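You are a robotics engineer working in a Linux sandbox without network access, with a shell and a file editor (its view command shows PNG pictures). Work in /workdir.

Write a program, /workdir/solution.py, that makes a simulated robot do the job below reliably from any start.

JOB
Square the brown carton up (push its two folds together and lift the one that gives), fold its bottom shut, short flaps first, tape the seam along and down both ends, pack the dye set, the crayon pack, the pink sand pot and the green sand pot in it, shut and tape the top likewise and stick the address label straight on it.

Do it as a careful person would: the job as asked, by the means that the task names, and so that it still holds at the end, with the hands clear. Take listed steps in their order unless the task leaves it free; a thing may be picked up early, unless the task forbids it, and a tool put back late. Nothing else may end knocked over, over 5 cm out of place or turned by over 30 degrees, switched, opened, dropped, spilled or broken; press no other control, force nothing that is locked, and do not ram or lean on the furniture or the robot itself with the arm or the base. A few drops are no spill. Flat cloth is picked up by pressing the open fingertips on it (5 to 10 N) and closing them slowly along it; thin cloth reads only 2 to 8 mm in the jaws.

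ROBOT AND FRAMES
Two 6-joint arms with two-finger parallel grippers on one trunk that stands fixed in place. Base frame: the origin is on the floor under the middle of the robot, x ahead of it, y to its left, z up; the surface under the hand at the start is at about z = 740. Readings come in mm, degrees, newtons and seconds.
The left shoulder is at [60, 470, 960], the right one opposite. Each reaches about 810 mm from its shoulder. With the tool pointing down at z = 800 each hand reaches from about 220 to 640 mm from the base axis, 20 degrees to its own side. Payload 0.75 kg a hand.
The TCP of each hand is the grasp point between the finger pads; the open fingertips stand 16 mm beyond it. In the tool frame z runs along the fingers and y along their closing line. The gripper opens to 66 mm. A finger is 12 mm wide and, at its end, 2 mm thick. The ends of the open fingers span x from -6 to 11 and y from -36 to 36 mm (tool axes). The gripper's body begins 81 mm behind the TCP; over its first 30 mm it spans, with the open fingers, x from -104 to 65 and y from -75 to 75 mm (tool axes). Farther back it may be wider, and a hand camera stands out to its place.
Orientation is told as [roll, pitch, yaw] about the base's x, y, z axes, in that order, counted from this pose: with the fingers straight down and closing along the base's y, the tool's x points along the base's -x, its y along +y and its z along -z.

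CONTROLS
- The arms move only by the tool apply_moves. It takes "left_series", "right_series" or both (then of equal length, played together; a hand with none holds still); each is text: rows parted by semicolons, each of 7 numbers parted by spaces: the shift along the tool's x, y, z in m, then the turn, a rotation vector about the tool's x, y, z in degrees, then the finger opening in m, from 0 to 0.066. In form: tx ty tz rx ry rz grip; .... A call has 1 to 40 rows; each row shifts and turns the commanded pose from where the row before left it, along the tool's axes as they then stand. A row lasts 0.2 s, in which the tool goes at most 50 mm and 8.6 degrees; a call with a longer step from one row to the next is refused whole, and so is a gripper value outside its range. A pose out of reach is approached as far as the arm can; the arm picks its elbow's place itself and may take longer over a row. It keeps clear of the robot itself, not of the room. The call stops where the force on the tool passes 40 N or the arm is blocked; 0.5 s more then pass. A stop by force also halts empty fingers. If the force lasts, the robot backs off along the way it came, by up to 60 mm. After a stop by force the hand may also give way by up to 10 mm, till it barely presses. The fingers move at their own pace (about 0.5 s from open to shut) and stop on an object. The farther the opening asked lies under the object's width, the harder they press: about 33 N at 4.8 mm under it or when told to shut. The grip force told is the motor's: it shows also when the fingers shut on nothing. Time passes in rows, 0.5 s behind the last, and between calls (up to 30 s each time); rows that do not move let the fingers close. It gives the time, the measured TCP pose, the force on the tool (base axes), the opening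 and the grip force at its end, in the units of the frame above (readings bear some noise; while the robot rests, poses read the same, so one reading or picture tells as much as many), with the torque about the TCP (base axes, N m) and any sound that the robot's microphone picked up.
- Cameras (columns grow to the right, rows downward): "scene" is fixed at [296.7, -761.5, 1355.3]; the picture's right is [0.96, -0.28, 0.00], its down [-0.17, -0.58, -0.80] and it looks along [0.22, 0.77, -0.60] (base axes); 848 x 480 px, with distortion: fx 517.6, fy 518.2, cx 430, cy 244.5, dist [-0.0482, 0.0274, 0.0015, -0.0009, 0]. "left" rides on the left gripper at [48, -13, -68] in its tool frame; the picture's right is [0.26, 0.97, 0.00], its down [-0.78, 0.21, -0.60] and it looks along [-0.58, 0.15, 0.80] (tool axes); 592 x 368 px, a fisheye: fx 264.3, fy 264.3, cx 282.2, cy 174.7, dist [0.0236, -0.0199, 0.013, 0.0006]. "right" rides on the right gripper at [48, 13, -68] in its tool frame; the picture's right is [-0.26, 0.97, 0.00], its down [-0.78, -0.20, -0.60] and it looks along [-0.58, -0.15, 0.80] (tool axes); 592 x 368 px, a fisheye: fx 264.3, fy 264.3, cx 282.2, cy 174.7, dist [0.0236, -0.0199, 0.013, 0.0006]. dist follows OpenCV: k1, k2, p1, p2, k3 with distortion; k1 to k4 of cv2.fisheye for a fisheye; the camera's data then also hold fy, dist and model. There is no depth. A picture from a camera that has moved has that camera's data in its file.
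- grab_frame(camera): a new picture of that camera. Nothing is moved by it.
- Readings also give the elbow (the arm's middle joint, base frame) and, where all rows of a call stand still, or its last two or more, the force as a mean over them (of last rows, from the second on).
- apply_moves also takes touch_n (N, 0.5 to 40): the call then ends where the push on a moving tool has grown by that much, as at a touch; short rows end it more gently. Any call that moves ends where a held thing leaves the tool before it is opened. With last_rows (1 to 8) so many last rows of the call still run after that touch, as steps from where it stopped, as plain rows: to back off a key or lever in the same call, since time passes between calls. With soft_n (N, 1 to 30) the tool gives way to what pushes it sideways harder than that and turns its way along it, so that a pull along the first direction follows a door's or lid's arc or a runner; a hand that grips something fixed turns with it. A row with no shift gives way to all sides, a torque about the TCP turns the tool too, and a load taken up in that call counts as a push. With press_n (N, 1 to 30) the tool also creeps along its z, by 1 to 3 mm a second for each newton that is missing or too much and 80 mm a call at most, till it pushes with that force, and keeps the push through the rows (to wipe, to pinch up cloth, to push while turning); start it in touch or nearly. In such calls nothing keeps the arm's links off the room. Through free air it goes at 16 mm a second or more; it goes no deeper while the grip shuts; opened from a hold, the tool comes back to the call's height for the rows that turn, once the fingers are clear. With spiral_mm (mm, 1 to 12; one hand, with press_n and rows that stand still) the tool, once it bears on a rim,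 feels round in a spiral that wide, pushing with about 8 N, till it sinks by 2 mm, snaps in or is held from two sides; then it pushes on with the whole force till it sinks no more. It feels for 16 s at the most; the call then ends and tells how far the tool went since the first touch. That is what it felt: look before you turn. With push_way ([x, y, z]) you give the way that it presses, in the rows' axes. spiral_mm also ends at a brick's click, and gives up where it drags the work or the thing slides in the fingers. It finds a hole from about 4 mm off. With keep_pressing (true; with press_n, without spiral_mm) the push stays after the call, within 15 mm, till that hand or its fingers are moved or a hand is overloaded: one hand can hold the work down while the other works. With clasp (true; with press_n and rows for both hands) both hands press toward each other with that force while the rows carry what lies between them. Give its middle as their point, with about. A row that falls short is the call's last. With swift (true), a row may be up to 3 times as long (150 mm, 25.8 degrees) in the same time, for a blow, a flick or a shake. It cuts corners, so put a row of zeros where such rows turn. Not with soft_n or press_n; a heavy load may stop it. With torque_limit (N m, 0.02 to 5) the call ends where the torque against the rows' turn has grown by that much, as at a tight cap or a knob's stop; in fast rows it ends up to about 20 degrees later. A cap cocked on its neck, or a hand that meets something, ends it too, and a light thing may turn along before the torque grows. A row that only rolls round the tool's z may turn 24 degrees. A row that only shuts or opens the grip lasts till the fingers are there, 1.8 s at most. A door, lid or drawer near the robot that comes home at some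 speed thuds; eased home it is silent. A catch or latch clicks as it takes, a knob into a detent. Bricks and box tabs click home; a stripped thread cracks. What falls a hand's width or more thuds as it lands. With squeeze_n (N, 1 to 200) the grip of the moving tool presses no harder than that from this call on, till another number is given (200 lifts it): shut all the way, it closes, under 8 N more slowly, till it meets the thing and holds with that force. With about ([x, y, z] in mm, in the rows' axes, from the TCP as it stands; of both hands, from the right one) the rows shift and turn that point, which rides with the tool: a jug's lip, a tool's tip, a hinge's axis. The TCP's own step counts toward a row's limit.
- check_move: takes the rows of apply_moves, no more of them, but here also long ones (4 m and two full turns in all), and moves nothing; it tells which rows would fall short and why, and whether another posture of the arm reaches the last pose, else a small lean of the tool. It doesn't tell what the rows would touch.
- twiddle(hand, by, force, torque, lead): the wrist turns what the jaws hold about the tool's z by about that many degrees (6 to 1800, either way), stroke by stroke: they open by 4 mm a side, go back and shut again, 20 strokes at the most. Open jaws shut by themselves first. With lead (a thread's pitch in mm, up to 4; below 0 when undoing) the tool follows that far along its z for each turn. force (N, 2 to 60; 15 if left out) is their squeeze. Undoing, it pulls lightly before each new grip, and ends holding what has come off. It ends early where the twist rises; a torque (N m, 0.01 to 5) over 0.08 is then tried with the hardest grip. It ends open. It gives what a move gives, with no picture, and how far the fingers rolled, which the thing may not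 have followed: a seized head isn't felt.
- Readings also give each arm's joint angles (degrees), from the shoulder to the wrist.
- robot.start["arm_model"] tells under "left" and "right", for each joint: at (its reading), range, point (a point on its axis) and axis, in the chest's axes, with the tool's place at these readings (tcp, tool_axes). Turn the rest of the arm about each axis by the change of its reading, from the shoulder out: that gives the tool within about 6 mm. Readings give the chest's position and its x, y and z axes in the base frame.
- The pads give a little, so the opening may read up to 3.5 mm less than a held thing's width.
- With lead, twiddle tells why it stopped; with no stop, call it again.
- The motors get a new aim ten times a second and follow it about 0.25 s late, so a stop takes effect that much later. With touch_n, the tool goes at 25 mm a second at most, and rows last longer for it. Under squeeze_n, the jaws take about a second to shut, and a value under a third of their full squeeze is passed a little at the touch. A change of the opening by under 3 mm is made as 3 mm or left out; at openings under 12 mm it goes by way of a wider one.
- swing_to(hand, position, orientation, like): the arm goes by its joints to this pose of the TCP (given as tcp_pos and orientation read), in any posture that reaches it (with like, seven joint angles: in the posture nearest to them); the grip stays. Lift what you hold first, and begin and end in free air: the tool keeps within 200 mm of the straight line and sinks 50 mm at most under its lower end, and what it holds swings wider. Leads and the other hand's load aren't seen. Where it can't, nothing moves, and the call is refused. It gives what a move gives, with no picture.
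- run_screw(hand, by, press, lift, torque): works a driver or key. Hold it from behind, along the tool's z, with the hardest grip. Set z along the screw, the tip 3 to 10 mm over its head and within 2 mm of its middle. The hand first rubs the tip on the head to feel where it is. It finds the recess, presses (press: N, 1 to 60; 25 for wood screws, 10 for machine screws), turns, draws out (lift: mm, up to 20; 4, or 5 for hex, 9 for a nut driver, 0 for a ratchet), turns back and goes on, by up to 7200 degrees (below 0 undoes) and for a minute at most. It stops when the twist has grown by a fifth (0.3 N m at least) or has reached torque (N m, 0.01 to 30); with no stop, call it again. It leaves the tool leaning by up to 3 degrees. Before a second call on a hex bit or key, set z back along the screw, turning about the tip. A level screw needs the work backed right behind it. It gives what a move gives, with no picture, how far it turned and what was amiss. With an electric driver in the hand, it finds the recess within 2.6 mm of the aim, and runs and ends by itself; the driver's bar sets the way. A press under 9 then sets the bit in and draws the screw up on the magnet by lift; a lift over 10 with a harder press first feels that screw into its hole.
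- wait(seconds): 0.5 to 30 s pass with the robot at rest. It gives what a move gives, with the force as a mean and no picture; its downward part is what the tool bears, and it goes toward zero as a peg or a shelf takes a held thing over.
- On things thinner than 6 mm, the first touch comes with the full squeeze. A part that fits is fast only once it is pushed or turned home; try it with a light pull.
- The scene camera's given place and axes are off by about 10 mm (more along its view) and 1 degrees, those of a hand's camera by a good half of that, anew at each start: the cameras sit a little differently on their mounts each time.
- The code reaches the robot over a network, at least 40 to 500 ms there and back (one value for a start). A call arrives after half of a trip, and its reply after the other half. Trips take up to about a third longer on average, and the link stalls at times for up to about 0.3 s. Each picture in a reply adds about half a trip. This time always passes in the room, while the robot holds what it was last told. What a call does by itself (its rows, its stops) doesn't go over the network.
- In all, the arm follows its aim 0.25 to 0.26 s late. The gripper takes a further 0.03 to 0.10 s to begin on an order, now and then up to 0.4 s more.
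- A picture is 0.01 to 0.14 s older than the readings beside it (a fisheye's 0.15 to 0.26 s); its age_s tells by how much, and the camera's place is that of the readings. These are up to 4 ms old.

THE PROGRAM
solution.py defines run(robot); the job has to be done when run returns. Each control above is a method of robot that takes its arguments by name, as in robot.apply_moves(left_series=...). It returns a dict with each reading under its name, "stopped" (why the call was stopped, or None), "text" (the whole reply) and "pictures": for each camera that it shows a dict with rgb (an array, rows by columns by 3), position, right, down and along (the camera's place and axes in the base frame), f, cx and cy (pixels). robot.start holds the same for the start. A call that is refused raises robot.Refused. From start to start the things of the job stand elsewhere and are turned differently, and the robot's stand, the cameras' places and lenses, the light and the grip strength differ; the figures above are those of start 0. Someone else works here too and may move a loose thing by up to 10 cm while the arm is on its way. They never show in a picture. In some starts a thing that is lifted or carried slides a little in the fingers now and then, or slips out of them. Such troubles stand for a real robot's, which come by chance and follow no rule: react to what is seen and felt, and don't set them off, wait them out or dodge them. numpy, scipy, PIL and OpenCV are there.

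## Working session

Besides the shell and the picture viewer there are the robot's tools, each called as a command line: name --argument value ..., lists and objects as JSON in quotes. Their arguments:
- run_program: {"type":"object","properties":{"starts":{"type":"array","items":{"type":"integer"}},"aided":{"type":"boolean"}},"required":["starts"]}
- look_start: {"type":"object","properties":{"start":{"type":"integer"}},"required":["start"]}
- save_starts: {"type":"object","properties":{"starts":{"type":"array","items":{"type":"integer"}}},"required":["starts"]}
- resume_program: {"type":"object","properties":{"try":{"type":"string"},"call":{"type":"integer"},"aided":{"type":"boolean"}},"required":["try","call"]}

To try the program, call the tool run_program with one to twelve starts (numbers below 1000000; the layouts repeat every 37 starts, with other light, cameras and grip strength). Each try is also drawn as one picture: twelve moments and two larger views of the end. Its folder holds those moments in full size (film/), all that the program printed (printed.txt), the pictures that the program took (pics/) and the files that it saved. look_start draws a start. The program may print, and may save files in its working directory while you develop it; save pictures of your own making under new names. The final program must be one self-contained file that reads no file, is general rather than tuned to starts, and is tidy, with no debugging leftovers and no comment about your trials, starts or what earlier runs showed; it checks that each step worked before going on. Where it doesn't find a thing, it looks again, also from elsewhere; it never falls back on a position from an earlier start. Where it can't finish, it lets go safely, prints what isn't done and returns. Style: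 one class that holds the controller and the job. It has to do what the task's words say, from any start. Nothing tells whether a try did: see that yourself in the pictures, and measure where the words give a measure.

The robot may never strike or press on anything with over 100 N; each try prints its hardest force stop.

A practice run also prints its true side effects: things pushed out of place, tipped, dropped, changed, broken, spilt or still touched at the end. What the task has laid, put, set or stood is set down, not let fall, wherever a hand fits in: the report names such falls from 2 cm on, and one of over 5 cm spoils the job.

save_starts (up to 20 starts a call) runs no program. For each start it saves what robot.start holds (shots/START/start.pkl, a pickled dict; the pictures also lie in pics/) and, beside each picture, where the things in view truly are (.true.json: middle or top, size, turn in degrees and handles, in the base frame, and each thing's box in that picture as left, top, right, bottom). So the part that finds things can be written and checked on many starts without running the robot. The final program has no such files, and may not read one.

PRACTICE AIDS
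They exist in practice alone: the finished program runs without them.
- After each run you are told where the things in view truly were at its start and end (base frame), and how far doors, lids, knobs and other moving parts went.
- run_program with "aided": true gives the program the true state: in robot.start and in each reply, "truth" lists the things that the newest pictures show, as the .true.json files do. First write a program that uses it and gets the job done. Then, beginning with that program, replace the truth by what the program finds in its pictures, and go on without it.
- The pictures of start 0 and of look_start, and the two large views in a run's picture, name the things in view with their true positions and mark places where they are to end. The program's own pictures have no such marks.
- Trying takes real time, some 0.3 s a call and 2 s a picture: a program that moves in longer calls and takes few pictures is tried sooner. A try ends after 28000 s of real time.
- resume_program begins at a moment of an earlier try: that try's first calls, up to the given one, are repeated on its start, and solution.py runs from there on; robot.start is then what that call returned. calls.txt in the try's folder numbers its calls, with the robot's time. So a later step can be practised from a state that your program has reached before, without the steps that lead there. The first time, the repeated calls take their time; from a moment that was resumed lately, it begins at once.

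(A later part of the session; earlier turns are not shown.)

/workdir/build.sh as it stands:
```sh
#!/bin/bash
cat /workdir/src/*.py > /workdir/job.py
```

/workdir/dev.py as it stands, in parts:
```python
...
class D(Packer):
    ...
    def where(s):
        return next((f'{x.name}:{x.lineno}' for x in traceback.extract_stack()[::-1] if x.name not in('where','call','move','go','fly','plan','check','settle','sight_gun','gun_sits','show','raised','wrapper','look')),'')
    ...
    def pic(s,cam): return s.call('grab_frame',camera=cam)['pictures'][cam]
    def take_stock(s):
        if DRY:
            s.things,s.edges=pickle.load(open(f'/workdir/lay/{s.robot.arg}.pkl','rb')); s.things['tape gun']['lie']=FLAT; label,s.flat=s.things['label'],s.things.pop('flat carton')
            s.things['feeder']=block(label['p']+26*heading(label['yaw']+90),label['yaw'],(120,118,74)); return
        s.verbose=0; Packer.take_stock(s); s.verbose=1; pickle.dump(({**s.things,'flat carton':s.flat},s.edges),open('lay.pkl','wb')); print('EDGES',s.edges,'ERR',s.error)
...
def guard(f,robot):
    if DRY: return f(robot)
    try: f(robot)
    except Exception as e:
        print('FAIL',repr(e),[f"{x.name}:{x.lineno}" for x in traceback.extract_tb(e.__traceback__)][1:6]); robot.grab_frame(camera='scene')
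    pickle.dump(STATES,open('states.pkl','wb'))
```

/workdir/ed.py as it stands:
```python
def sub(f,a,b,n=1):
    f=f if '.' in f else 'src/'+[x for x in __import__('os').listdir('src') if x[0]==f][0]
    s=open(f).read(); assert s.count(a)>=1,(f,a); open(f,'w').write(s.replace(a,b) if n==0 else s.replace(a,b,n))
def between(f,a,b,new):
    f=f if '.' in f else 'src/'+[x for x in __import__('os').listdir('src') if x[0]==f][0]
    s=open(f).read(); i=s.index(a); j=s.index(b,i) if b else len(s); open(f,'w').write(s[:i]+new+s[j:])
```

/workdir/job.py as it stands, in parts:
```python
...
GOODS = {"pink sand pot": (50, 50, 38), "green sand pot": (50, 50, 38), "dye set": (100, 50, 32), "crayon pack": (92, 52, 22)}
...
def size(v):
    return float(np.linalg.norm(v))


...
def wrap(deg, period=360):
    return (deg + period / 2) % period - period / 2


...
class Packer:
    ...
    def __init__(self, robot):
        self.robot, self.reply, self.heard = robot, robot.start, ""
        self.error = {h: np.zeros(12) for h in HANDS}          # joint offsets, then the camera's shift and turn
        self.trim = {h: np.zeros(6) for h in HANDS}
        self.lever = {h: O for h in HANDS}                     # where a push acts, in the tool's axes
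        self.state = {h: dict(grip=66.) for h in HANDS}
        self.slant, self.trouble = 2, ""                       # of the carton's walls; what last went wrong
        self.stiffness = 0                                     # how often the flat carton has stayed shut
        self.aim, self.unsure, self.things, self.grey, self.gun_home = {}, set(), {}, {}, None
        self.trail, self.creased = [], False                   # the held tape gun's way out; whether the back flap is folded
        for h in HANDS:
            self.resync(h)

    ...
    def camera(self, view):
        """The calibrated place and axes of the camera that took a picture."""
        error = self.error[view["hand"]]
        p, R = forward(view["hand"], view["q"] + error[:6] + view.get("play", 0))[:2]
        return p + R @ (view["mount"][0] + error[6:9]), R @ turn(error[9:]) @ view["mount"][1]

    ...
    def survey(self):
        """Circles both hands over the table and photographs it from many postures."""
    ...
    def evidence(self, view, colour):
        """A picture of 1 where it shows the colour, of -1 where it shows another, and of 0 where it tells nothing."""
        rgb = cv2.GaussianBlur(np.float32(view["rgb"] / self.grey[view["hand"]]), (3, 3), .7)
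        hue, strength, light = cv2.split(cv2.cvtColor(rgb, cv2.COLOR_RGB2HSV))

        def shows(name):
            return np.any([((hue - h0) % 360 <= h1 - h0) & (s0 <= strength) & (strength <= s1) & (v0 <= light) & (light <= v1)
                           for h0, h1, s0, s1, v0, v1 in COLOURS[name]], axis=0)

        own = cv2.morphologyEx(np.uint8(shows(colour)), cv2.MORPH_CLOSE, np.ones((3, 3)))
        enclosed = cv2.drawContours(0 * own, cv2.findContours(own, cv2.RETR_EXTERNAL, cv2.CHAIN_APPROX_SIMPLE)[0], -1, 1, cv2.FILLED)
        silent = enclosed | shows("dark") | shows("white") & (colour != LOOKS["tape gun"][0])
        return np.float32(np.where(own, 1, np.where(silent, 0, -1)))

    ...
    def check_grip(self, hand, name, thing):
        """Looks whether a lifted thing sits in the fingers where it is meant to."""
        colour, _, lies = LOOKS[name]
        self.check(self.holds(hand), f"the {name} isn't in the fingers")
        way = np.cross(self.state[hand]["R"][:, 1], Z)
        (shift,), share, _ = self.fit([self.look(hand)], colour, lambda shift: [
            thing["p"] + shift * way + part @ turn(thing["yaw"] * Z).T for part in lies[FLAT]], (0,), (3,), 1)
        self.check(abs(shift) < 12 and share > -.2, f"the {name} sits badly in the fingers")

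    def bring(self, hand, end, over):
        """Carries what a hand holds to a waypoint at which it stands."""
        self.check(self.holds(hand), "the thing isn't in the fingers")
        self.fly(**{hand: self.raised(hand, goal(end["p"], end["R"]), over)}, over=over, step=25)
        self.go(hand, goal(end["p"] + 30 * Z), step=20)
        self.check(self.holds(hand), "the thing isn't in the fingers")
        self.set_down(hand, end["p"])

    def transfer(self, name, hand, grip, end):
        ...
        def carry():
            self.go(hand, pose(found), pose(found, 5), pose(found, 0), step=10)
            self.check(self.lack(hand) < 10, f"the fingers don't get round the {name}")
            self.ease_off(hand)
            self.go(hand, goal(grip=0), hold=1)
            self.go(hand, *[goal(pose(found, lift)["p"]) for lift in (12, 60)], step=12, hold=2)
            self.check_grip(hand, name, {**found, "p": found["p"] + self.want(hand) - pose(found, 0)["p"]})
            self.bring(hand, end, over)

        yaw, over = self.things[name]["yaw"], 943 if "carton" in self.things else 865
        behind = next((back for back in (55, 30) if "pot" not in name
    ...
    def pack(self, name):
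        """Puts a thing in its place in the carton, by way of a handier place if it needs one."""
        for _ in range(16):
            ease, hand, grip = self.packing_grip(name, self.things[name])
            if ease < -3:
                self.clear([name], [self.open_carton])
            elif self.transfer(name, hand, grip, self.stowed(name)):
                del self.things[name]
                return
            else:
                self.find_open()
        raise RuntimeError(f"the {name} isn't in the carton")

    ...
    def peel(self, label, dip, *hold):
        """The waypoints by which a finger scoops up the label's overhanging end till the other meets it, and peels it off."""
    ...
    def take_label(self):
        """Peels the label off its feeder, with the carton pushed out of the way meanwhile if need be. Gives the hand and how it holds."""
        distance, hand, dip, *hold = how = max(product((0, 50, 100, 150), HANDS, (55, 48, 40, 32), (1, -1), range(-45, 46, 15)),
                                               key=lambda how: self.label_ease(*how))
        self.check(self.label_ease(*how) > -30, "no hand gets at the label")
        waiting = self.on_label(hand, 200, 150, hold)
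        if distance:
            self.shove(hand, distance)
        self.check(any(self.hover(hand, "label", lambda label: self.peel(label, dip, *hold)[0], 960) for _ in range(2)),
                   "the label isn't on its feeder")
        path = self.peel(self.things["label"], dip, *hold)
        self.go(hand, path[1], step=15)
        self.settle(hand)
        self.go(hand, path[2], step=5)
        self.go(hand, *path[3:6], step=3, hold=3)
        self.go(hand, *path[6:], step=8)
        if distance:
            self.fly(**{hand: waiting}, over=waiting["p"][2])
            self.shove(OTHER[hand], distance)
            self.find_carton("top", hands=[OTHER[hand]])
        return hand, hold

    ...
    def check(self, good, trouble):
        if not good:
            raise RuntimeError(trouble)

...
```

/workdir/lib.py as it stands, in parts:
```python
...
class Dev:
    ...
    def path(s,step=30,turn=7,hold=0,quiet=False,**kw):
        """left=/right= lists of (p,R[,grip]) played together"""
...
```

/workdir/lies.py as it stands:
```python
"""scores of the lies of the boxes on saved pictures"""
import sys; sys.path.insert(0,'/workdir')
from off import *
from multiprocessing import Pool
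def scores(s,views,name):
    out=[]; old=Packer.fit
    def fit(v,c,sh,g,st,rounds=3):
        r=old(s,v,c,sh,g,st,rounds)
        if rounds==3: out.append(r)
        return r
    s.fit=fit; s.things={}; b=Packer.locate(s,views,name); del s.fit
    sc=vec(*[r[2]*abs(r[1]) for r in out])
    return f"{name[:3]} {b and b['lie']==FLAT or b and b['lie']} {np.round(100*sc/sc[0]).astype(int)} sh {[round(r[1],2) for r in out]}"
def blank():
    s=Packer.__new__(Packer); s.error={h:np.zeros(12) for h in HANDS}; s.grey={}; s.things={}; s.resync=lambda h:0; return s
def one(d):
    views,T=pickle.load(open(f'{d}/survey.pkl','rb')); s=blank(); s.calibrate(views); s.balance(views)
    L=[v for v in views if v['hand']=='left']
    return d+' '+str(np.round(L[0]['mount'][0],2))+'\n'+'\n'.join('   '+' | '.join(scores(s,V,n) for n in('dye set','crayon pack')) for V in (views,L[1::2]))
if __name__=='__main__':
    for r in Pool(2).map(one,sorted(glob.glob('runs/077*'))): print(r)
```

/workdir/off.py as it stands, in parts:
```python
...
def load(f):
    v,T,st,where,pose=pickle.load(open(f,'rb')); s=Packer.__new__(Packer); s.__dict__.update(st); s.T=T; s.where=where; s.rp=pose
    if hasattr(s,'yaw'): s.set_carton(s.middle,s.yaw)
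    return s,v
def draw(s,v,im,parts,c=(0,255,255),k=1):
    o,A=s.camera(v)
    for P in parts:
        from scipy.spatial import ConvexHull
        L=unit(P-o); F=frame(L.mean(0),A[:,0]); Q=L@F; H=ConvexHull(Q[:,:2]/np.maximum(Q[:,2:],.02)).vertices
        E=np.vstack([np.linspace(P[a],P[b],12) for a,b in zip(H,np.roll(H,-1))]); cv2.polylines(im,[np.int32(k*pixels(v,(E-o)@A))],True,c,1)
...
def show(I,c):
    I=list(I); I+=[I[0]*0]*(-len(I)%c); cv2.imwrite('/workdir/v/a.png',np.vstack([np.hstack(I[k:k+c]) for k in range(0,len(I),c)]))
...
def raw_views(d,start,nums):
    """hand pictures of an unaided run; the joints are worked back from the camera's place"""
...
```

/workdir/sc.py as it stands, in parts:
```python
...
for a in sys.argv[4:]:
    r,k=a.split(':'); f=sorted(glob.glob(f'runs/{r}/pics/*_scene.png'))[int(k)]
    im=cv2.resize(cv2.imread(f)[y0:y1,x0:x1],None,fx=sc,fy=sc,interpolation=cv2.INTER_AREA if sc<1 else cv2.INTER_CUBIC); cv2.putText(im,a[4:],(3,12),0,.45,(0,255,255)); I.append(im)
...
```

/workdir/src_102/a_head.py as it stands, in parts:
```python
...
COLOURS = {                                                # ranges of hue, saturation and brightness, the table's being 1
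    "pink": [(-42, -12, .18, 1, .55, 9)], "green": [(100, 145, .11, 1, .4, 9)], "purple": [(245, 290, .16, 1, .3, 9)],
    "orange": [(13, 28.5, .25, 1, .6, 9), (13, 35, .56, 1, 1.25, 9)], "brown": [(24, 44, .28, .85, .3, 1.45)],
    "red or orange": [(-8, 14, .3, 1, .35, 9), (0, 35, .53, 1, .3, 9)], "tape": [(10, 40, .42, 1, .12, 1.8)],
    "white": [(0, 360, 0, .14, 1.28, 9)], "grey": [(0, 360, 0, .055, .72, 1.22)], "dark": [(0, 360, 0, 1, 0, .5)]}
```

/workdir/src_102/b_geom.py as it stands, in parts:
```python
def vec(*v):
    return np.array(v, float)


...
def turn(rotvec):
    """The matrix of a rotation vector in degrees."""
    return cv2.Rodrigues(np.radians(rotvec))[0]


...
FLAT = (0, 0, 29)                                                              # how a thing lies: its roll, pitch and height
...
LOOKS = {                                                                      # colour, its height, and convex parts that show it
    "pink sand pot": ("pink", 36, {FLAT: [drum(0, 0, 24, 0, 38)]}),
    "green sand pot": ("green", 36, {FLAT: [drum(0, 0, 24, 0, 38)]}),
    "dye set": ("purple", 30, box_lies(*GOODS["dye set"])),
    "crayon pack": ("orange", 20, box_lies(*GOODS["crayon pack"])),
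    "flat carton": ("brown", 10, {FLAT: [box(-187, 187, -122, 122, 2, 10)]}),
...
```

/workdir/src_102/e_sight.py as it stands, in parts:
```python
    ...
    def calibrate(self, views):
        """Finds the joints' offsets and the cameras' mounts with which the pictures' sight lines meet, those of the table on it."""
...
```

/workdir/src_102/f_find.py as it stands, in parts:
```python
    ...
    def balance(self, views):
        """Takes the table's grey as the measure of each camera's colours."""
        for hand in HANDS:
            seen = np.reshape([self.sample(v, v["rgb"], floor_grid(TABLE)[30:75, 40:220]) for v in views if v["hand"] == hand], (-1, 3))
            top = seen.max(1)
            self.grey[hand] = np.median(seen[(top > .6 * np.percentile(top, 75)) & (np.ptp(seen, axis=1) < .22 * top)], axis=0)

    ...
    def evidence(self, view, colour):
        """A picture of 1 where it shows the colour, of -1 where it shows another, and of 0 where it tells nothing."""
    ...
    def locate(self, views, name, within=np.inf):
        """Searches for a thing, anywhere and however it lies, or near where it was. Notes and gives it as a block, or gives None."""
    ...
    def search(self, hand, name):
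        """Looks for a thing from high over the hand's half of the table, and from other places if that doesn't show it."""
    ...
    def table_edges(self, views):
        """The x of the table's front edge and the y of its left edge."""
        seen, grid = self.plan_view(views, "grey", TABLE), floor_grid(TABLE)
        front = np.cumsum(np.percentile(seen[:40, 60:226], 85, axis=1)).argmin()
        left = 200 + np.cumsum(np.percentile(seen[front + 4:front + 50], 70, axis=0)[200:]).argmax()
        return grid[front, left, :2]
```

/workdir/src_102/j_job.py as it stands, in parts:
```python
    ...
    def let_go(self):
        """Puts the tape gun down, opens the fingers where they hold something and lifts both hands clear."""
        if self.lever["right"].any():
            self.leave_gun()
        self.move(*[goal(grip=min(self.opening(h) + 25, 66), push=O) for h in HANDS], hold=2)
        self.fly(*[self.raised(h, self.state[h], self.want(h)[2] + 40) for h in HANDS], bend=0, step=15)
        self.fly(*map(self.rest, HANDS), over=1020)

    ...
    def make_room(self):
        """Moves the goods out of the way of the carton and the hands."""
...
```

View /workdir/v/p.png

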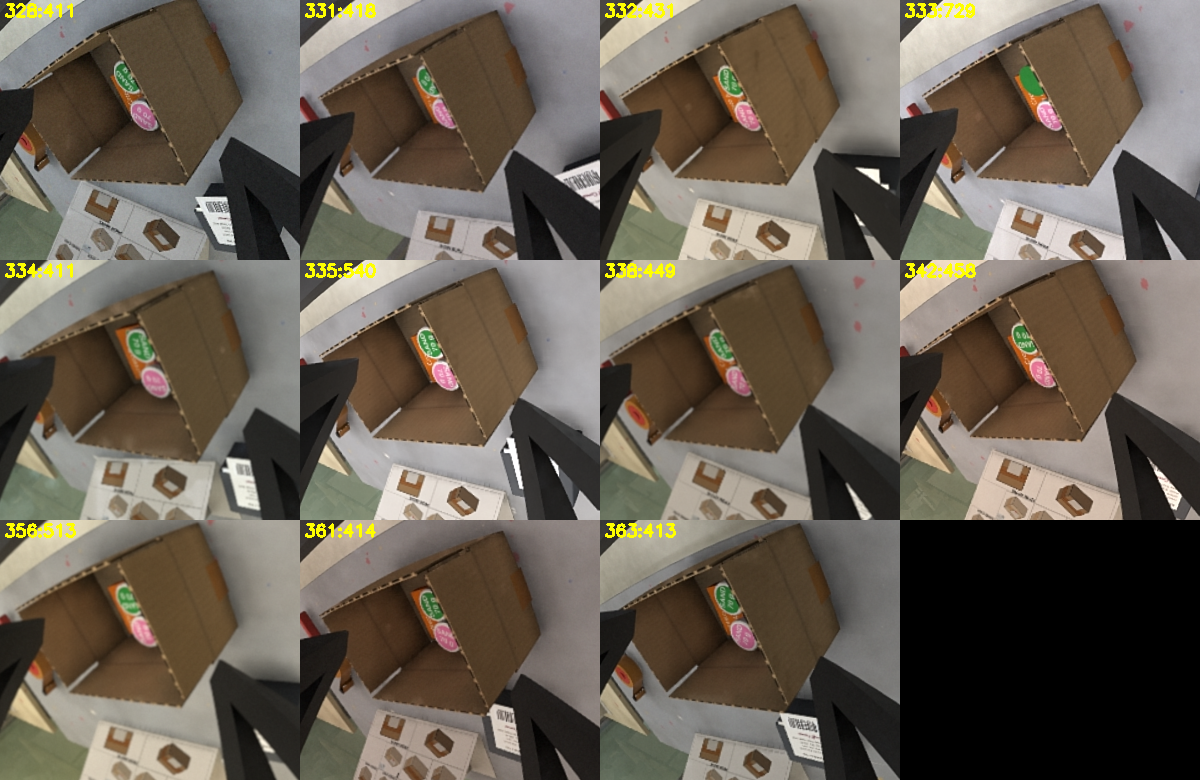

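View /workdir/v/a.png

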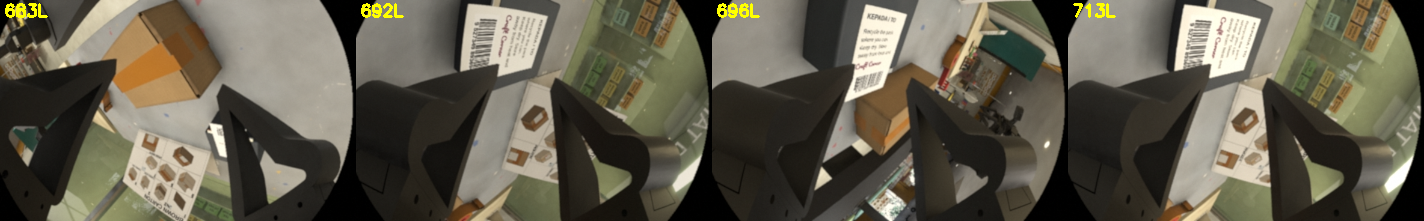

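```bash
cd /workdir && export OMP_NUM_THREADS=1 && cat > t8.py <<'EOF'
from lies import *
V=raw_views('102_start356',356,range(1,36)); print(len(V)); s=blank(); s.calibrate(V); s.balance(V); s.edges=s.table_edges(V)
print(s.locate(V,'label')); L0=s.things['label']; I=[]
for n in (692,696,705,713):
    W=raw_views('102_start356',356,[n]+[706]*(n==705)); was=s.things['label']; b=s.locate(W,'label',130 if n!=705 else 25); print(n,b)
    v=W[0]; im=v['rgb'][...,::-1].copy(); E=s.evidence(v,'white'); im[E>0]=im[E>0]*vec(1,.5,1); 
    for t,c in((was,(0,255,255)),(b,(0,0,255))):
        if t: draw(s,v,im,[t['p']+LOOKS['label'][2][FLAT][0]@turn(t['yaw']*Z).T],c)
    I.append(im)
show(I,2)
EOF
python3 t8.py
```

```text
16
{'p': array([555., 135., 740.]), 'yaw': np.float64(-89.5), 'dims': array([ 76., 114.,  75.]), 'lie': (0, 0, 29)}
692 {'p': array([571. , 155.5, 740. ]), 'yaw': np.float64(-179.0), 'dims': array([ 76., 114.,  75.]), 'lie': (0, 0, 29)}
696 {'p': array([553.5, 131. , 740. ]), 'yaw': np.float64(-90.0), 'dims': array([ 76., 114.,  75.]), 'lie': (0, 0, 29)}
705 {'p': array([554., 139., 740.]), 'yaw': np.float64(-88.0), 'dims': array([ 76., 114.,  75.]), 'lie': (0, 0, 29)}
713 {'p': array([557., 134., 740.]), 'yaw': np.float64(-89.5), 'dims': array([ 76., 114.,  75.]), 'lie': (0, 0, 29)}
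```

View /workdir/v/a.png

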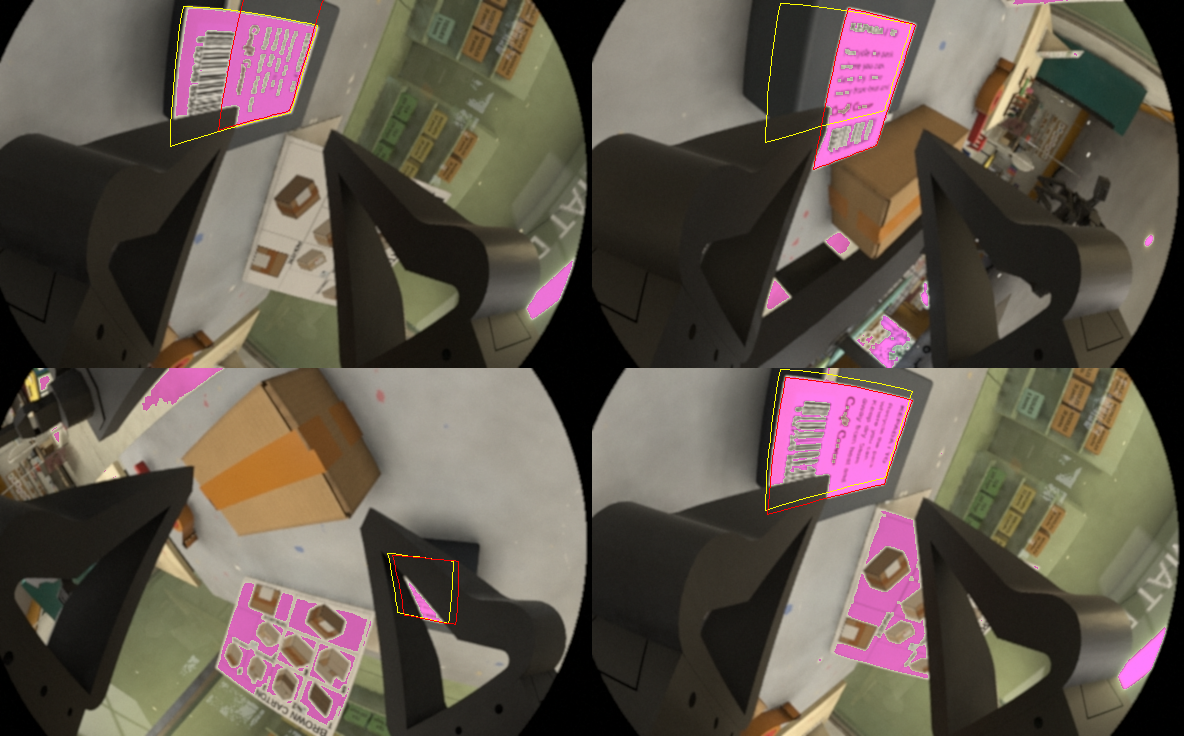

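```bash
cd /workdir && export OMP_NUM_THREADS=1 && cp job.py final_102.py
python3 - <<'EOF'
from ed import *
sub('f','''        own = cv2.morphologyEx(np.uint8(shows(colour)), cv2.MORPH_CLOSE, np.ones((3, 3)))
''','''        printed = 9 if colour == "white" else 3
        own = cv2.morphologyEx(np.uint8(shows(colour)), cv2.MORPH_CLOSE, np.ones((printed, printed)))
''')
EOF
bash build.sh; cat > t10.py <<'EOF'
from lies import *
import final_102
def one(f):
    s,v=load(f)
    if not s.where.startswith('hover') or 'label' not in s.things or 'crayon pack' in s.things or 'green sand pot' in s.things: return
    t=s.T['address label']; o,A=s.camera(v)
    if size(o-s.things['label']['p'])>330: return
    out=[]
    for K in (final_102.Packer,Packer):
        k=K.__new__(K); k.__dict__.update(s.__dict__); k.things=dict(s.things); b=k.locate([v],'label',130)
        out.append(vec(*(b['p']-t['centre'])[:2],wrap(b['yaw']-t['yaw'],180)) if b else vec(99,99,99))
    return f,out
def two(d):
    views,T=pickle.load(open(f'{d}/survey.pkl','rb')); s=blank(); s.calibrate(views); s.balance(views); t=T['address label']; out=[]
    for K in (final_102.Packer,Packer):
        k=K.__new__(K); k.__dict__.update(s.__dict__); k.things={}; b=k.locate(views,'label')
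        out.append(vec(*(b['p']-t['centre'])[:2],wrap(b['yaw']-t['yaw'],180)) if b else vec(99,99,99))
    return d,out
if __name__=='__main__':
    F=[f for r in('083','085','086','087','089','092') for f in glob.glob(f'runs/{r}_*/[4-9]??_*.pkl')]
    for R in ([r for r in Pool(2).map(one,F) if r],Pool(2).map(two,sorted(glob.glob('runs/077*')))):
        E=np.array([r[1] for r in R]); print(len(R),'mean',E.mean(0),'rms',np.sqrt((E**2).mean(0)),'max',abs(E).max(0),sep='\n')
        for f,(a,b) in R:
            if size(a-b)>4: print(f,a,b)
EOF
time python3 t10.py; python3 t8.py
```

```text
49
mean
[[ 3.7  0.7  0.1]
 [ 1.7 -1.  -2.1]]
rms
[[15.1 14.8 19.1]
 [ 5.6  4.2 10.2]]
max
[[99.  99.  99. ]
 [23.5  9.  62. ]]
runs/086_start17/516_left.pkl [ 7.5 -2.   1. ] [2.5 0.5 0. ]
runs/087_start21/554_left.pkl [ 20.   -5.  -89.5] [  4.5   3.  -35. ]
runs/089_start74/602_left.pkl [99. 99. 99.] [ 23.5   1.5 -62. ]
12
mean
[[ 0.6  0.3 -0.2]
 [ 0.7  0.4 -0.2]]
rms
[[4.3 4.5 0.6]
 [4.3 4.4 0.6]]
max
[[8.5 8.  1. ]
 [8.5 8.  1.5]]
16
{'p': array([554.5, 134.5, 740. ]), 'yaw': np.float64(-90.5), 'dims': array([ 76., 114.,  75.]), 'lie': (0, 0, 29)}
692 {'p': array([570.5, 156. , 740. ]), 'yaw': np.float64(-178.5), 'dims': array([ 76., 114.,  75.]), 'lie': (0, 0, 29)}
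696 {'p': array([554. , 131.5, 740. ]), 'yaw': np.float64(-89.5), 'dims': array([ 76., 114.,  75.]), 'lie': (0, 0, 29)}
705 {'p': array([555., 140., 740.]), 'yaw': np.float64(-89.5), 'dims': array([ 76., 114.,  75.]), 'lie': (0, 0, 29)}
713 {'p': array([557., 134., 740.]), 'yaw': np.float64(-89.5), 'dims': array([ 76., 114.,  75.]), 'lie': (0, 0, 29)}
real	0m38.286s
user	0m59.015s
sys	0m5.384s
```

```bash
cd /workdir && export OMP_NUM_THREADS=1 && cat > t11.py <<'EOF'
from lies import *
if not os.path.exists('st/356.pkl'):
    V=raw_views('102_start356',356,range(1,36)); s=blank(); s.calibrate(V); s.balance(V); s.edges=s.table_edges(V); s.locate(V,'label')
    pickle.dump((s.error,s.grey,s.things,s.edges),open('st/356.pkl','wb'))
s=blank(); s.error,s.grey,s.things,s.edges=pickle.load(open('st/356.pkl','rb'))
C=[(s,raw_views('102_start356',356,[692])[0])]+[load(f) for f in('runs/087_start21/554_left.pkl','runs/089_start74/602_left.pkl')]
I=[];J=[]
for s,v in C:
    was=s.things['label']; b=s.locate([v],'label',130); im=v['rgb'][...,::-1].copy(); E=cv2.cvtColor(np.uint8(127+127*s.evidence(v,'white')),cv2.COLOR_GRAY2BGR); print(was['p'],was['yaw'],b and (b['p'],b['yaw']))
    for t,c in((was,(0,255,255)),(b,(0,0,255))):
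        if t: draw(s,v,E,[t['p']+LOOKS['label'][2][FLAT][0]@turn(t['yaw']*Z).T],c)
    I.append(im[:220,100:450]); J.append(E[:220,100:450])
show(I+J,3)
EOF
python3 t11.py
```

```text
[554.5 134.5 740. ] -90.5 (array([570.5, 156. , 740. ]), np.float64(-178.5))
[643.5 120.  740. ] -88.5 (array([638.5, 130. , 740. ]), np.float64(-123.0))
[576.5 250.  740. ] -103.0 (array([601.5, 245.5, 740. ]), np.float64(-165.0))
```

View /workdir/v/a.png

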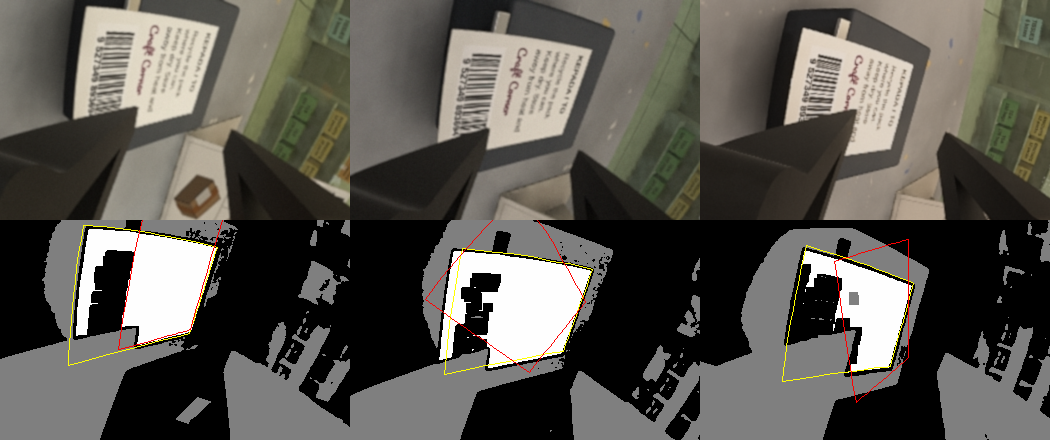

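```bash
cd /workdir && export OMP_NUM_THREADS=1 && python3 - <<'EOF'
from ed import *
sub('f','''        printed = 9 if colour == "white" else 3
        own = cv2.morphologyEx(np.uint8(shows(colour)), cv2.MORPH_CLOSE, np.ones((printed, printed)))
        enclosed = cv2.drawContours(0 * own, cv2.findContours(own, cv2.RETR_EXTERNAL, cv2.CHAIN_APPROX_SIMPLE)[0], -1, 1, cv2.FILLED)
''','''        own = cv2.morphologyEx(np.uint8(shows(colour)), cv2.MORPH_CLOSE, np.ones((3, 3)))
        enclosed = np.zeros_like(own)
        for patch in cv2.findContours(own, cv2.RETR_EXTERNAL, cv2.CHAIN_APPROX_SIMPLE)[0]:
            cv2.fillPoly(enclosed, [cv2.convexHull(patch) if colour == LOOKS["label"][0] else patch], 1)
''')
EOF
bash build.sh; python3 t10.py; python3 t11.py; python3 t8.py | cut -c1-90
```

```text
49
mean
[[ 3.7  0.7  0.1]
 [ 1.7 -0.7 -1.4]]
rms
[[15.1 14.8 19.1]
 [ 5.6  4.4  5.4]]
max
[[99.  99.  99. ]
 [23.5  9.  37. ]]
runs/083_start34/495_left.pkl [ 2.  -2.5  0. ] [ 2.   0.5 -3. ]
runs/086_start17/516_left.pkl [ 7.5 -2.   1. ] [ 7.  1. -4.]
runs/087_start21/554_left.pkl [ 20.   -5.  -89.5] [ 5.5 -8.5 -0.5]
runs/089_start74/602_left.pkl [99. 99. 99.] [ 23.5   3.5 -37. ]
12
mean
[[ 0.6  0.3 -0.2]
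 [ 0.4  0.5  0. ]]
rms
[[4.3 4.5 0.6]
 [4.3 4.6 0.6]]
max
[[8.5 8.  1. ]
 [8.  8.5 1. ]]
[554.5 134.5 740. ] -90.5 (array([554.5, 134.5, 740. ]), np.float64(-88.0))
[643.5 120.  740. ] -88.5 (array([639.5, 118.5, 740. ]), np.float64(-88.5))
[576.5 250.  740. ] -103.0 (array([601.5, 247.5, 740. ]), np.float64(-140.0))
16
{'p': array([554.5, 135. , 740. ]), 'yaw': np.float64(-90.0), 'dims': array([ 76., 114.,  
692 {'p': array([557.5, 133.5, 740. ]), 'yaw': np.float64(-90.5), 'dims': array([ 76., 114
696 {'p': array([554.5, 131. , 740. ]), 'yaw': np.float64(-89.5), 'dims': array([ 76., 114
705 {'p': array([554. , 138.5, 740. ]), 'yaw': np.float64(-88.5), 'dims': array([ 76., 114
713 {'p': array([557., 135., 740.]), 'yaw': np.float64(-88.5), 'dims': array([ 76., 114., 
```

```bash
cd /workdir && export OMP_NUM_THREADS=1 && cat > t12.py <<'EOF'
from lies import *
import final_102
def variant(hull_own,ring,dark):
    class K(final_102.Packer):
        def evidence(self, view, colour):
            rgb = cv2.GaussianBlur(np.float32(view["rgb"] / self.grey[view["hand"]]), (3, 3), .7)
            hue, strength, light = cv2.split(cv2.cvtColor(rgb, cv2.COLOR_RGB2HSV))
            def shows(name):
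                return np.any([((hue - h0) % 360 <= h1 - h0) & (s0 <= strength) & (strength <= s1) & (v0 <= light) & (light <= v1) for h0, h1, s0, s1, v0, v1 in COLOURS[name]], axis=0)
            own = cv2.morphologyEx(np.uint8(shows(colour)), cv2.MORPH_CLOSE, np.ones((3, 3))); enc=0*own
            for p in cv2.findContours(own, cv2.RETR_EXTERNAL, cv2.CHAIN_APPROX_SIMPLE)[0]: cv2.fillPoly(enc,[cv2.convexHull(p)],1)
            if hull_own: own=enc
            enc=cv2.dilate(enc,np.ones((ring,ring)))
            return np.float32(np.where(own,1,np.where(enc,0,np.where(shows('dark'),-dark,-1))))
    return K
VS=[(0,1,0),(0,3,0),(0,5,0),(1,1,0),(1,3,0),(0,1,.2),(0,3,.2),(1,1,.2)]
KS=[final_102.Packer]+[variant(*v) for v in VS]
def run(s,views,t,*a):
    out=[]
    for K in KS:
        k=K.__new__(K); k.__dict__.update(s.__dict__); k.things=dict(s.things); b=k.locate(views,'label',*a)
        out.append(vec(*(b['p']-t['centre'])[:2],wrap(b['yaw']-t['yaw'],180)) if b else vec(99,99,99))
    return out
def one(f):
    s,v=load(f)
    if not s.where.startswith('hover') or 'label' not in s.things or 'crayon pack' in s.things or 'green sand pot' in s.things: return
    if size(s.camera(v)[0]-s.things['label']['p'])>330: return
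    return run(s,[v],s.T['address label'],130)
def two(d):
    views,T=pickle.load(open(f'{d}/survey.pkl','rb')); s=blank(); s.calibrate(views); s.balance(views); return run(s,views,T['address label'])
if __name__=='__main__':
    F=[f for r in('083','085','086','087','089','092') for f in glob.glob(f'runs/{r}_*/[4-9]??_*.pkl')]
    for R in ([r for r in Pool(2).map(one,F) if r],Pool(2).map(two,sorted(glob.glob('runs/077*')))):
        E=np.array(R)
        for i,v in enumerate(['old']+VS): print(v,'mean',E[:,i].mean(0),'rms',np.sqrt((E[:,i]**2).mean(0)),'max',abs(E[:,i]).max(0),'yaw90',np.percentile(abs(E[:,i,2]),90))
EOF
time python3 t12.py
```

```text
old mean [3.7 0.7 0.1] rms [15.1 14.8 19.1] max [99. 99. 99.] yaw90 2.0
(0, 1, 0) mean [ 1.7 -0.7 -1.4] rms [5.6 4.4 5.4] max [23.5  9.  37. ] yaw90 2.1000000000000014
(0, 3, 0) mean [ 1.3 -0.7 -1.7] rms [4.8 4.4 7.7] max [13.   8.5 53. ] yaw90 2.1000000000000014
(0, 5, 0) mean [ 1.1 -0.7 -1.8] rms [4.6 4.4 8.7] max [13.   8.5 60. ] yaw90 1.7000000000000028
(1, 1, 0) mean [ 1.3  0.5 -2.8] rms [4.6 4.9 8.2] max [13. 10. 55.] yaw90 4.200000000000003
(1, 3, 0) mean [ 1.1  0.7 -2.8] rms [4.6 5.  8.2] max [11.5 10.  54.5] yaw90 5.100000000000001
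(0, 1, 0.2) mean [ 1.7 -0.6 -1.7] rms [4.8 4.5 7.2] max [13.5  9.  50. ] yaw90 1.6000000000000014
(0, 3, 0.2) mean [ 1.6 -0.5 -1.6] rms [4.9 4.4 6.9] max [13.  9. 48.] yaw90 1.5
(1, 1, 0.2) mean [ 1.6  0.5 -2.6] rms [4.8 5.  7.3] max [13. 10. 48.] yaw90 4.100000000000001
old mean [ 0.6  0.3 -0.2] rms [4.3 4.5 0.6] max [8.5 8.  1. ] yaw90 1.0
(0, 1, 0) mean [0.4 0.5 0. ] rms [4.3 4.6 0.6] max [8.  8.5 1. ] yaw90 1.0
(0, 3, 0) mean [ 0.1  0.5 -0.1] rms [4.2 4.5 0.6] max [8.  8.5 1.5] yaw90 0.9500000000000002
(0, 5, 0) mean [ 0.1  0.6 -0. ] rms [4.1 4.5 0.7] max [7.5 9.  1.5] yaw90 1.0
(1, 1, 0) mean [0.3 0.4 0. ] rms [4.3 4.5 0.6] max [8. 8. 1.] yaw90 1.0
(1, 3, 0) mean [-0.2  0.8 -0.1] rms [4.3 4.7 0.5] max [8.  8.5 1. ] yaw90 0.9500000000000002
(0, 1, 0.2) mean [0.5 0.5 0. ] rms [4.2 4.5 0.7] max [8. 8. 1.] yaw90 1.0
(0, 3, 0.2) mean [ 0.1  0.6 -0.1] rms [4.3 4.5 0.6] max [8.  9.  1.5] yaw90 1.0
(1, 1, 0.2) mean [0.3 0.5 0.1] rms [4.3 4.6 0.5] max [8.  8.5 1. ] yaw90 0.9500000000000002
real	0m58.473s
user	1m47.680s
sys	0m4.234s
```

```bash
cd /workdir && export OMP_NUM_THREADS=1 && cp src_102/f_find.py src/f_find.py && python3 - <<'EOF'
from ed import *
sub('i','''self.peel(label, dip, *hold)[0], 960) for _ in range(2)),''','''self.peel(label, dip, *hold)[0], 960) for _ in range(4)),''')
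sub('i','''        """Looks whether a lifted thing sits in the fingers where it is meant to."""
''','''        """Looks whether a lifted thing sits in the fingers where it is meant to; one that keeps sitting askew is taken as it is."""
''')
sub('i','''        self.check(abs(shift) < 12 and share > -.2, f"the {name} sits badly in the fingers")
''','''        self.askew[name] = 0 if abs(shift) < 12 and share > -.2 else self.askew[name] + 1
        self.check(self.askew[name] not in (1, 2), f"the {name} sits badly in the fingers")
''')
sub('i','''            self.bring(hand, end, over)

''','''            self.bring(hand, end, over + 45 * (self.askew[name] > 0))

''')
sub('c','''        self.aim, self.unsure,''','''        self.askew = dict.fromkeys(GOODS, 0)                   # how often running a thing has sat badly in the fingers
        self.aim, self.unsure,''')
sub('j','''        for _ in range(16):
            amiss''','''        for _ in range(28):
            amiss''')
EOF
bash build.sh; diff final_102.py job.py; grep -n "apply_moves\|swing\|grab" runs/102_start345/calls.txt | sed -n '96,112p' | cut -d: -f2 | tr '\n' ';'; echo; grep -c . runs/102_start333/calls.txt; cat runs/102_start335/printed.txt
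```

```text
264a265
>         self.askew = dict.fromkeys(GOODS, 0)                   # how often running a thing has sat badly in the fingers
1336c1337
<         """Looks whether a lifted thing sits in the fingers where it is meant to."""
---
>         """Looks whether a lifted thing sits in the fingers where it is meant to; one that keeps sitting askew is taken as it is."""
1342c1343,1344
<         self.check(abs(shift) < 12 and share > -.2, f"the {name} sits badly in the fingers")
---
>         self.askew[name] = 0 if abs(shift) < 12 and share > -.2 else self.askew[name] + 1
>         self.check(self.askew[name] not in (1, 2), f"the {name} sits badly in the fingers")
1365c1367
<             self.bring(hand, end, over)
---
>             self.bring(hand, end, over + 45 * (self.askew[name] > 0))
1511c1513
<         self.check(any(self.hover(hand, "label", lambda label: self.peel(label, dip, *hold)[0], 960) for _ in range(2)),
---
>         self.check(any(self.hover(hand, "label", lambda label: self.peel(label, dip, *hold)[0], 960) for _ in range(4)),
1665c1667
<         for _ in range(16):
---
>         for _ in range(28):
96 198.1 s apply_moves;97 199.8 s apply_moves;98 201.8 s apply_moves;99 203.1 s apply_moves;100 205.1 s apply_moves;101 207.0 s apply_moves;102 211.6 s apply_moves;103 211.8 s grab_frame;104 212.9 s apply_moves;105 215.7 s apply_moves;106 215.9 s grab_frame;107 217.0 s apply_moves;108 219.8 s apply_moves;109 220.0 s grab_frame;110 221.1 s apply_moves;111 223.4 s apply_moves;112 223.7 s grab_frame;
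847
That didn't work: the dye set isn't in the fingers
That didn't work: the fold doesn't give
That didn't work: the fold doesn't give
That didn't work: stopped in row 23 (right hand): the held thing left the tool; the commanded pose is now the measured one
The carton is packed, taped and labelled.
```

```bash
cd /workdir && export OMP_NUM_THREADS=1 && python3 - <<'EOF'
from ed import *
sub('i','''self.check(self.askew[name] not in (1, 2), f''','''self.check(self.askew[name] % 3 == 0, f''')
EOF
bash build.sh; for s in 335 338 356; do echo -n "$s: "; ls runs/102_start$s/pics | grep png | sed 's/_left.png/L/;s/_right.png/R/;s/_scene.png/S/' | sed -n '20,44p' | tr '\n' ' '; echo; done;  ls runs/102_start338/pics | grep png | sed 's/_left.png/L/;s/_right.png/R/;s/_scene.png/S/' | sed -n '45,80p' | tr '\n' ' '
```

```text
335: 040L 045L 058L 063L 075L 080L 091R 096R 107L 117L 120L 123L 127L 130L 135L 145L 146R 155L 157R 166L 167R 187L 188R 207L 208R 
338: 039L 044L 057L 062L 073L 078L 089L 090R 100L 101R 111L 112R 130L 131R 143L 144R 212L 213R 221L 222R 229R 237L 269L 270R 280L 
356: 039L 047L 050L 054L 057L 062L 067L 079L 083L 095L 100L 110L 115L 126L 127R 136L 137R 157L 158R 170L 171R 238L 239R 247L 248R 
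281R 288R 296L 331L 332R 346L 347R 350L 355L 364L 372L 376L 379L 382L 385L 386R 389L 393L 403L 407L 416L 421L 430L 434L 449L 450R 501L 502R 509R 517L 552L 553R 563L 564R 570R 577L 
```

```bash
cd /workdir && python3 - <<'EOF'
import cv2,numpy as np
I=[]
for s,n in [(335,'096R'),(335,'107L'),(335,'127L'),(335,'130L'),(338,'364L'),(338,'379L'),(338,'389L'),(338,'393L'),(356,'039L'),(356,'062L'),(345,'041L'),(345,'064L')]:
    im=cv2.resize(cv2.imread(f'runs/102_start{s}/pics/{n[:-1]}_{dict(L="left",R="right")[n[-1]]}.png'),(356,221)); cv2.putText(im,f'{s}:{n}',(4,216),0,.55,(0,255,255),2); I.append(im)
cv2.imwrite('v/a.png',np.vstack([np.hstack(I[i:i+4]) for i in range(0,len(I),4)]))
EOF
```

```text
(no output)
```

View /workdir/v/a.png

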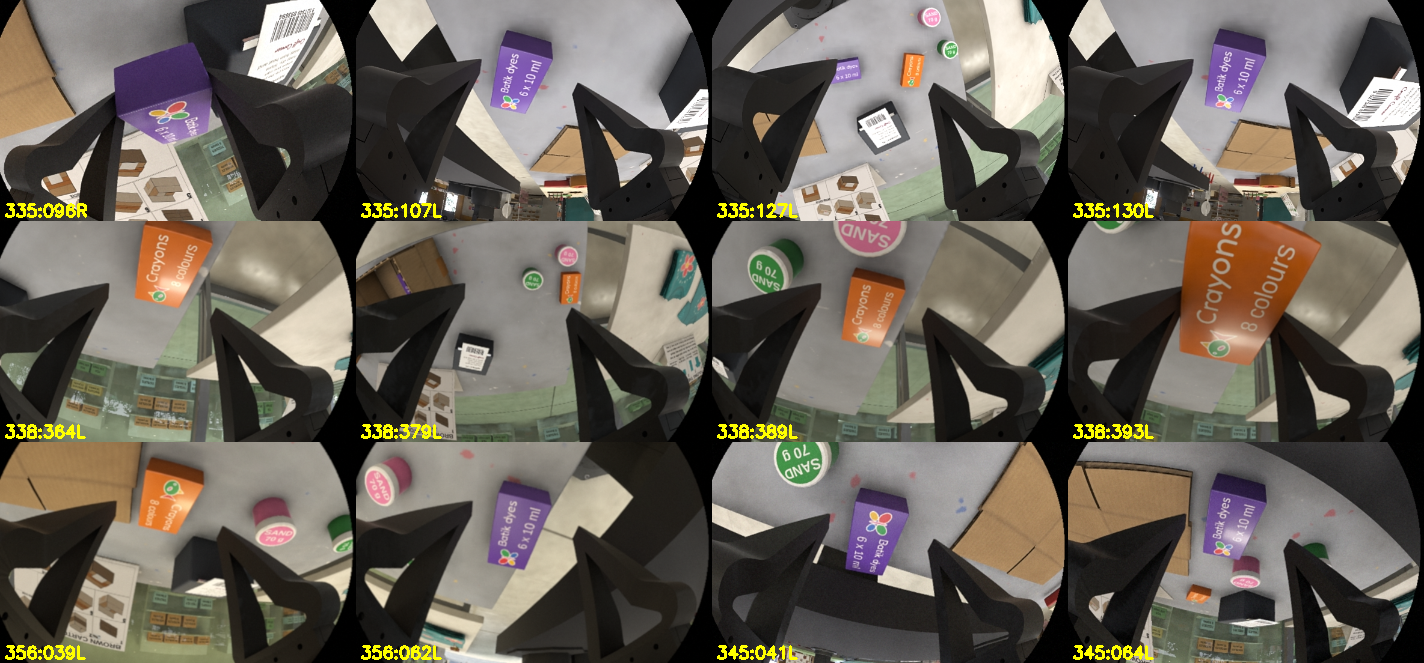

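```bash
cd /workdir && sed -n '76,96p' runs/102_start333/calls.txt | tr '\n' ';'; cat > solution.py <<'EOF'
import sys; sys.path.insert(0,'/workdir')
from dev import *
def room(r):
    s=D(r); s.pic('scene'); s.take_stock(); s.make_room(); s.let_go(); s.search('left','green sand pot'); s.search('left','crayon pack'); s.pic('scene')
def run(robot): guard(room,robot)
EOF
```

```text
76 176.3 s grab_frame;77 179.2 s apply_moves;78 180.4 s swing_to;79 184.4 s apply_moves;80 184.9 s grab_frame;81 188.0 s apply_moves;82 190.1 s apply_moves;83 192.6 s apply_moves;84 193.0 s grab_frame;85 194.6 s apply_moves;86 196.0 s apply_moves;87 197.8 s apply_moves;88 200.1 s apply_moves;89 201.7 s apply_moves;90 204.0 s apply_moves;91 206.0 s apply_moves;92 211.0 s apply_moves;93 211.5 s grab_frame;94 212.9 s apply_moves;95 215.9 s apply_moves;96 216.4 s grab_frame;
```

resume_program --try "102_start345" --call 103 --aided true

```text
start 345: the program ran to its end; ended at 361 s after 85 calls; force stops 0; side effects: none; picture: runs/104_start345/film.png
truly, at the start (base frame, mm): brown carton middle [385.0, -191.0, 742.0], turned -84.0 degrees; dye set middle [240.0, 12.0, 756.0], turned -170.0 degrees; brown carton inside top [343.0, -195.0, 818.0], turned -84.0 degrees; crayon pack middle [598.0, -34.0, 751.0], turned 175.0 degrees; sand pot middle [388.0, 21.0, 759.0], turned -91.0 degrees; sand pot middle [307.0, 101.0, 759.0], turned 125.0 degrees; address label middle [548.0, 116.0, 815.0], turned -108.0 degrees; brown carton back wall middle [401.0, -340.0, 751.0], turned to 178.0 degrees (shut 90.0, open 0.0); brown carton left wall middle [381.0, -156.0, 748.0], turned to 2.0 degrees (shut 90.0, open 0.0); brown carton back bottom flap middle [315.0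, -349.0, 751.0], turned to 0.0 degrees (shut 90.0, open 0.0); brown carton front bottom flap middle [299.0, -200.0, 742.0], turned to 0.0 degrees (shut 90.0, open 0.0); brown carton left bottom flap middle [299.0, -164.0, 748.0], turned to 0.0 degrees (shut 90.0, open 0.0); brown carton back top flap middle [487.0, -331.0, 751.0], turned to 0.0 degrees (shut 90.0, open 0.0); brown carton front top flap middle [471.0, -182.0, 742.0], turned to 0.0 degrees (shut 90.0, open 0.0); brown carton left top flap middle [463.0, -147.0, 748.0], turned to 0.0 degrees (shut 90.0, open 0.0); brown carton right wall middle [404.0, -375.0, 744.0], turned to 2.0 degrees (shut 90.0, open 0.0)
truly, at the end (base frame, mm): dye set middle [521.0, 332.0, 756.0], turned 163.0 degrees; brown carton inside top [343.0, -195.0, 818.0], turned -84.0 degrees; crayon pack middle [617.0, 234.0, 751.0], turned -23.0 degrees; sand pot middle [419.0, 232.0, 759.0], turned -64.0 degrees; sand pot middle [380.0, 333.0, 759.0], turned -88.0 degrees; address label middle [548.0, 116.0, 815.0], turned -108.0 degrees; brown carton back wall middle [401.0, -340.0, 751.0], turned to 178.0 degrees (shut 90.0, open 0.0); brown carton right wall middle [404.0, -375.0, 744.0], turned to 2.0 degrees (shut 90.0, open 0.0); brown carton back top flap middle [487.0, -331.0, 751.0], turned to 0.0 degrees (shut 90.0, open 0.0); brown carton back bottom flap middle [315.0, -349.0, 751.0], turned to 0.0 degrees (shut 90.0, open 0.0); brown carton right top flap middle [486.0, -366.0, 744.0], turned to -0.0 degrees (shut 90.0, open 0.0); brown carton right bottom flap middle [322.0, -383.0, 744.0], turned to -0.0 degrees (shut 90.0, open 0.0); brown carton front top flap middle [471.0, -182.0, 742.0], turned to 0.0 degrees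 (shut 90.0, open 0.0); brown carton front bottom flap middle [299.0, -200.0, 742.0], turned to 0.0 degrees (shut 90.0, open 0.0); brown carton left wall middle [381.0, -156.0, 748.0], turned to 2.0 degrees (shut 90.0, open 0.0); brown carton left top flap middle [463.0, -147.0, 748.0], turned to 0.0 degrees (shut 90.0, open 0.0)
truly, parts that move: brown carton back wall turns from 90 (shut) to 0 (open) degrees: 178 at the start, 178 to 178 on the way, 178 at the end; brown carton left wall turns from 90 (shut) to 0 (open) degrees: 2 at the start, 2 to 2 on the way, 2 at the end; brown carton back bottom flap turns from 90 (shut) to 0 (open) degrees: 0 at the start, 0 to 0 on the way, 0 at the end; brown carton front bottom flap turns from 90 (shut) to 0 (open) degrees: 0 at the start, 0 to 0 on the way, 0 at the end; brown carton left bottom flap turns from 90 (shut) to 0 (open) degrees: 0 at the start, 0 to 0 on the way, 0 at the end; brown carton back top flap turns from 90 (shut) to 0 (open) degrees: 0 at the start, 0 to 0 on the way, 0 at the end; brown carton front top flap turns from 90 (shut) to 0 (open) degrees: 0 at the start, 0 to 0 on the way, 0 at the end; brown carton left top flap turns from 90 (shut) to 0 (open) degrees: 0 at the start, 0 to 0 on the way, 0 at the end
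```

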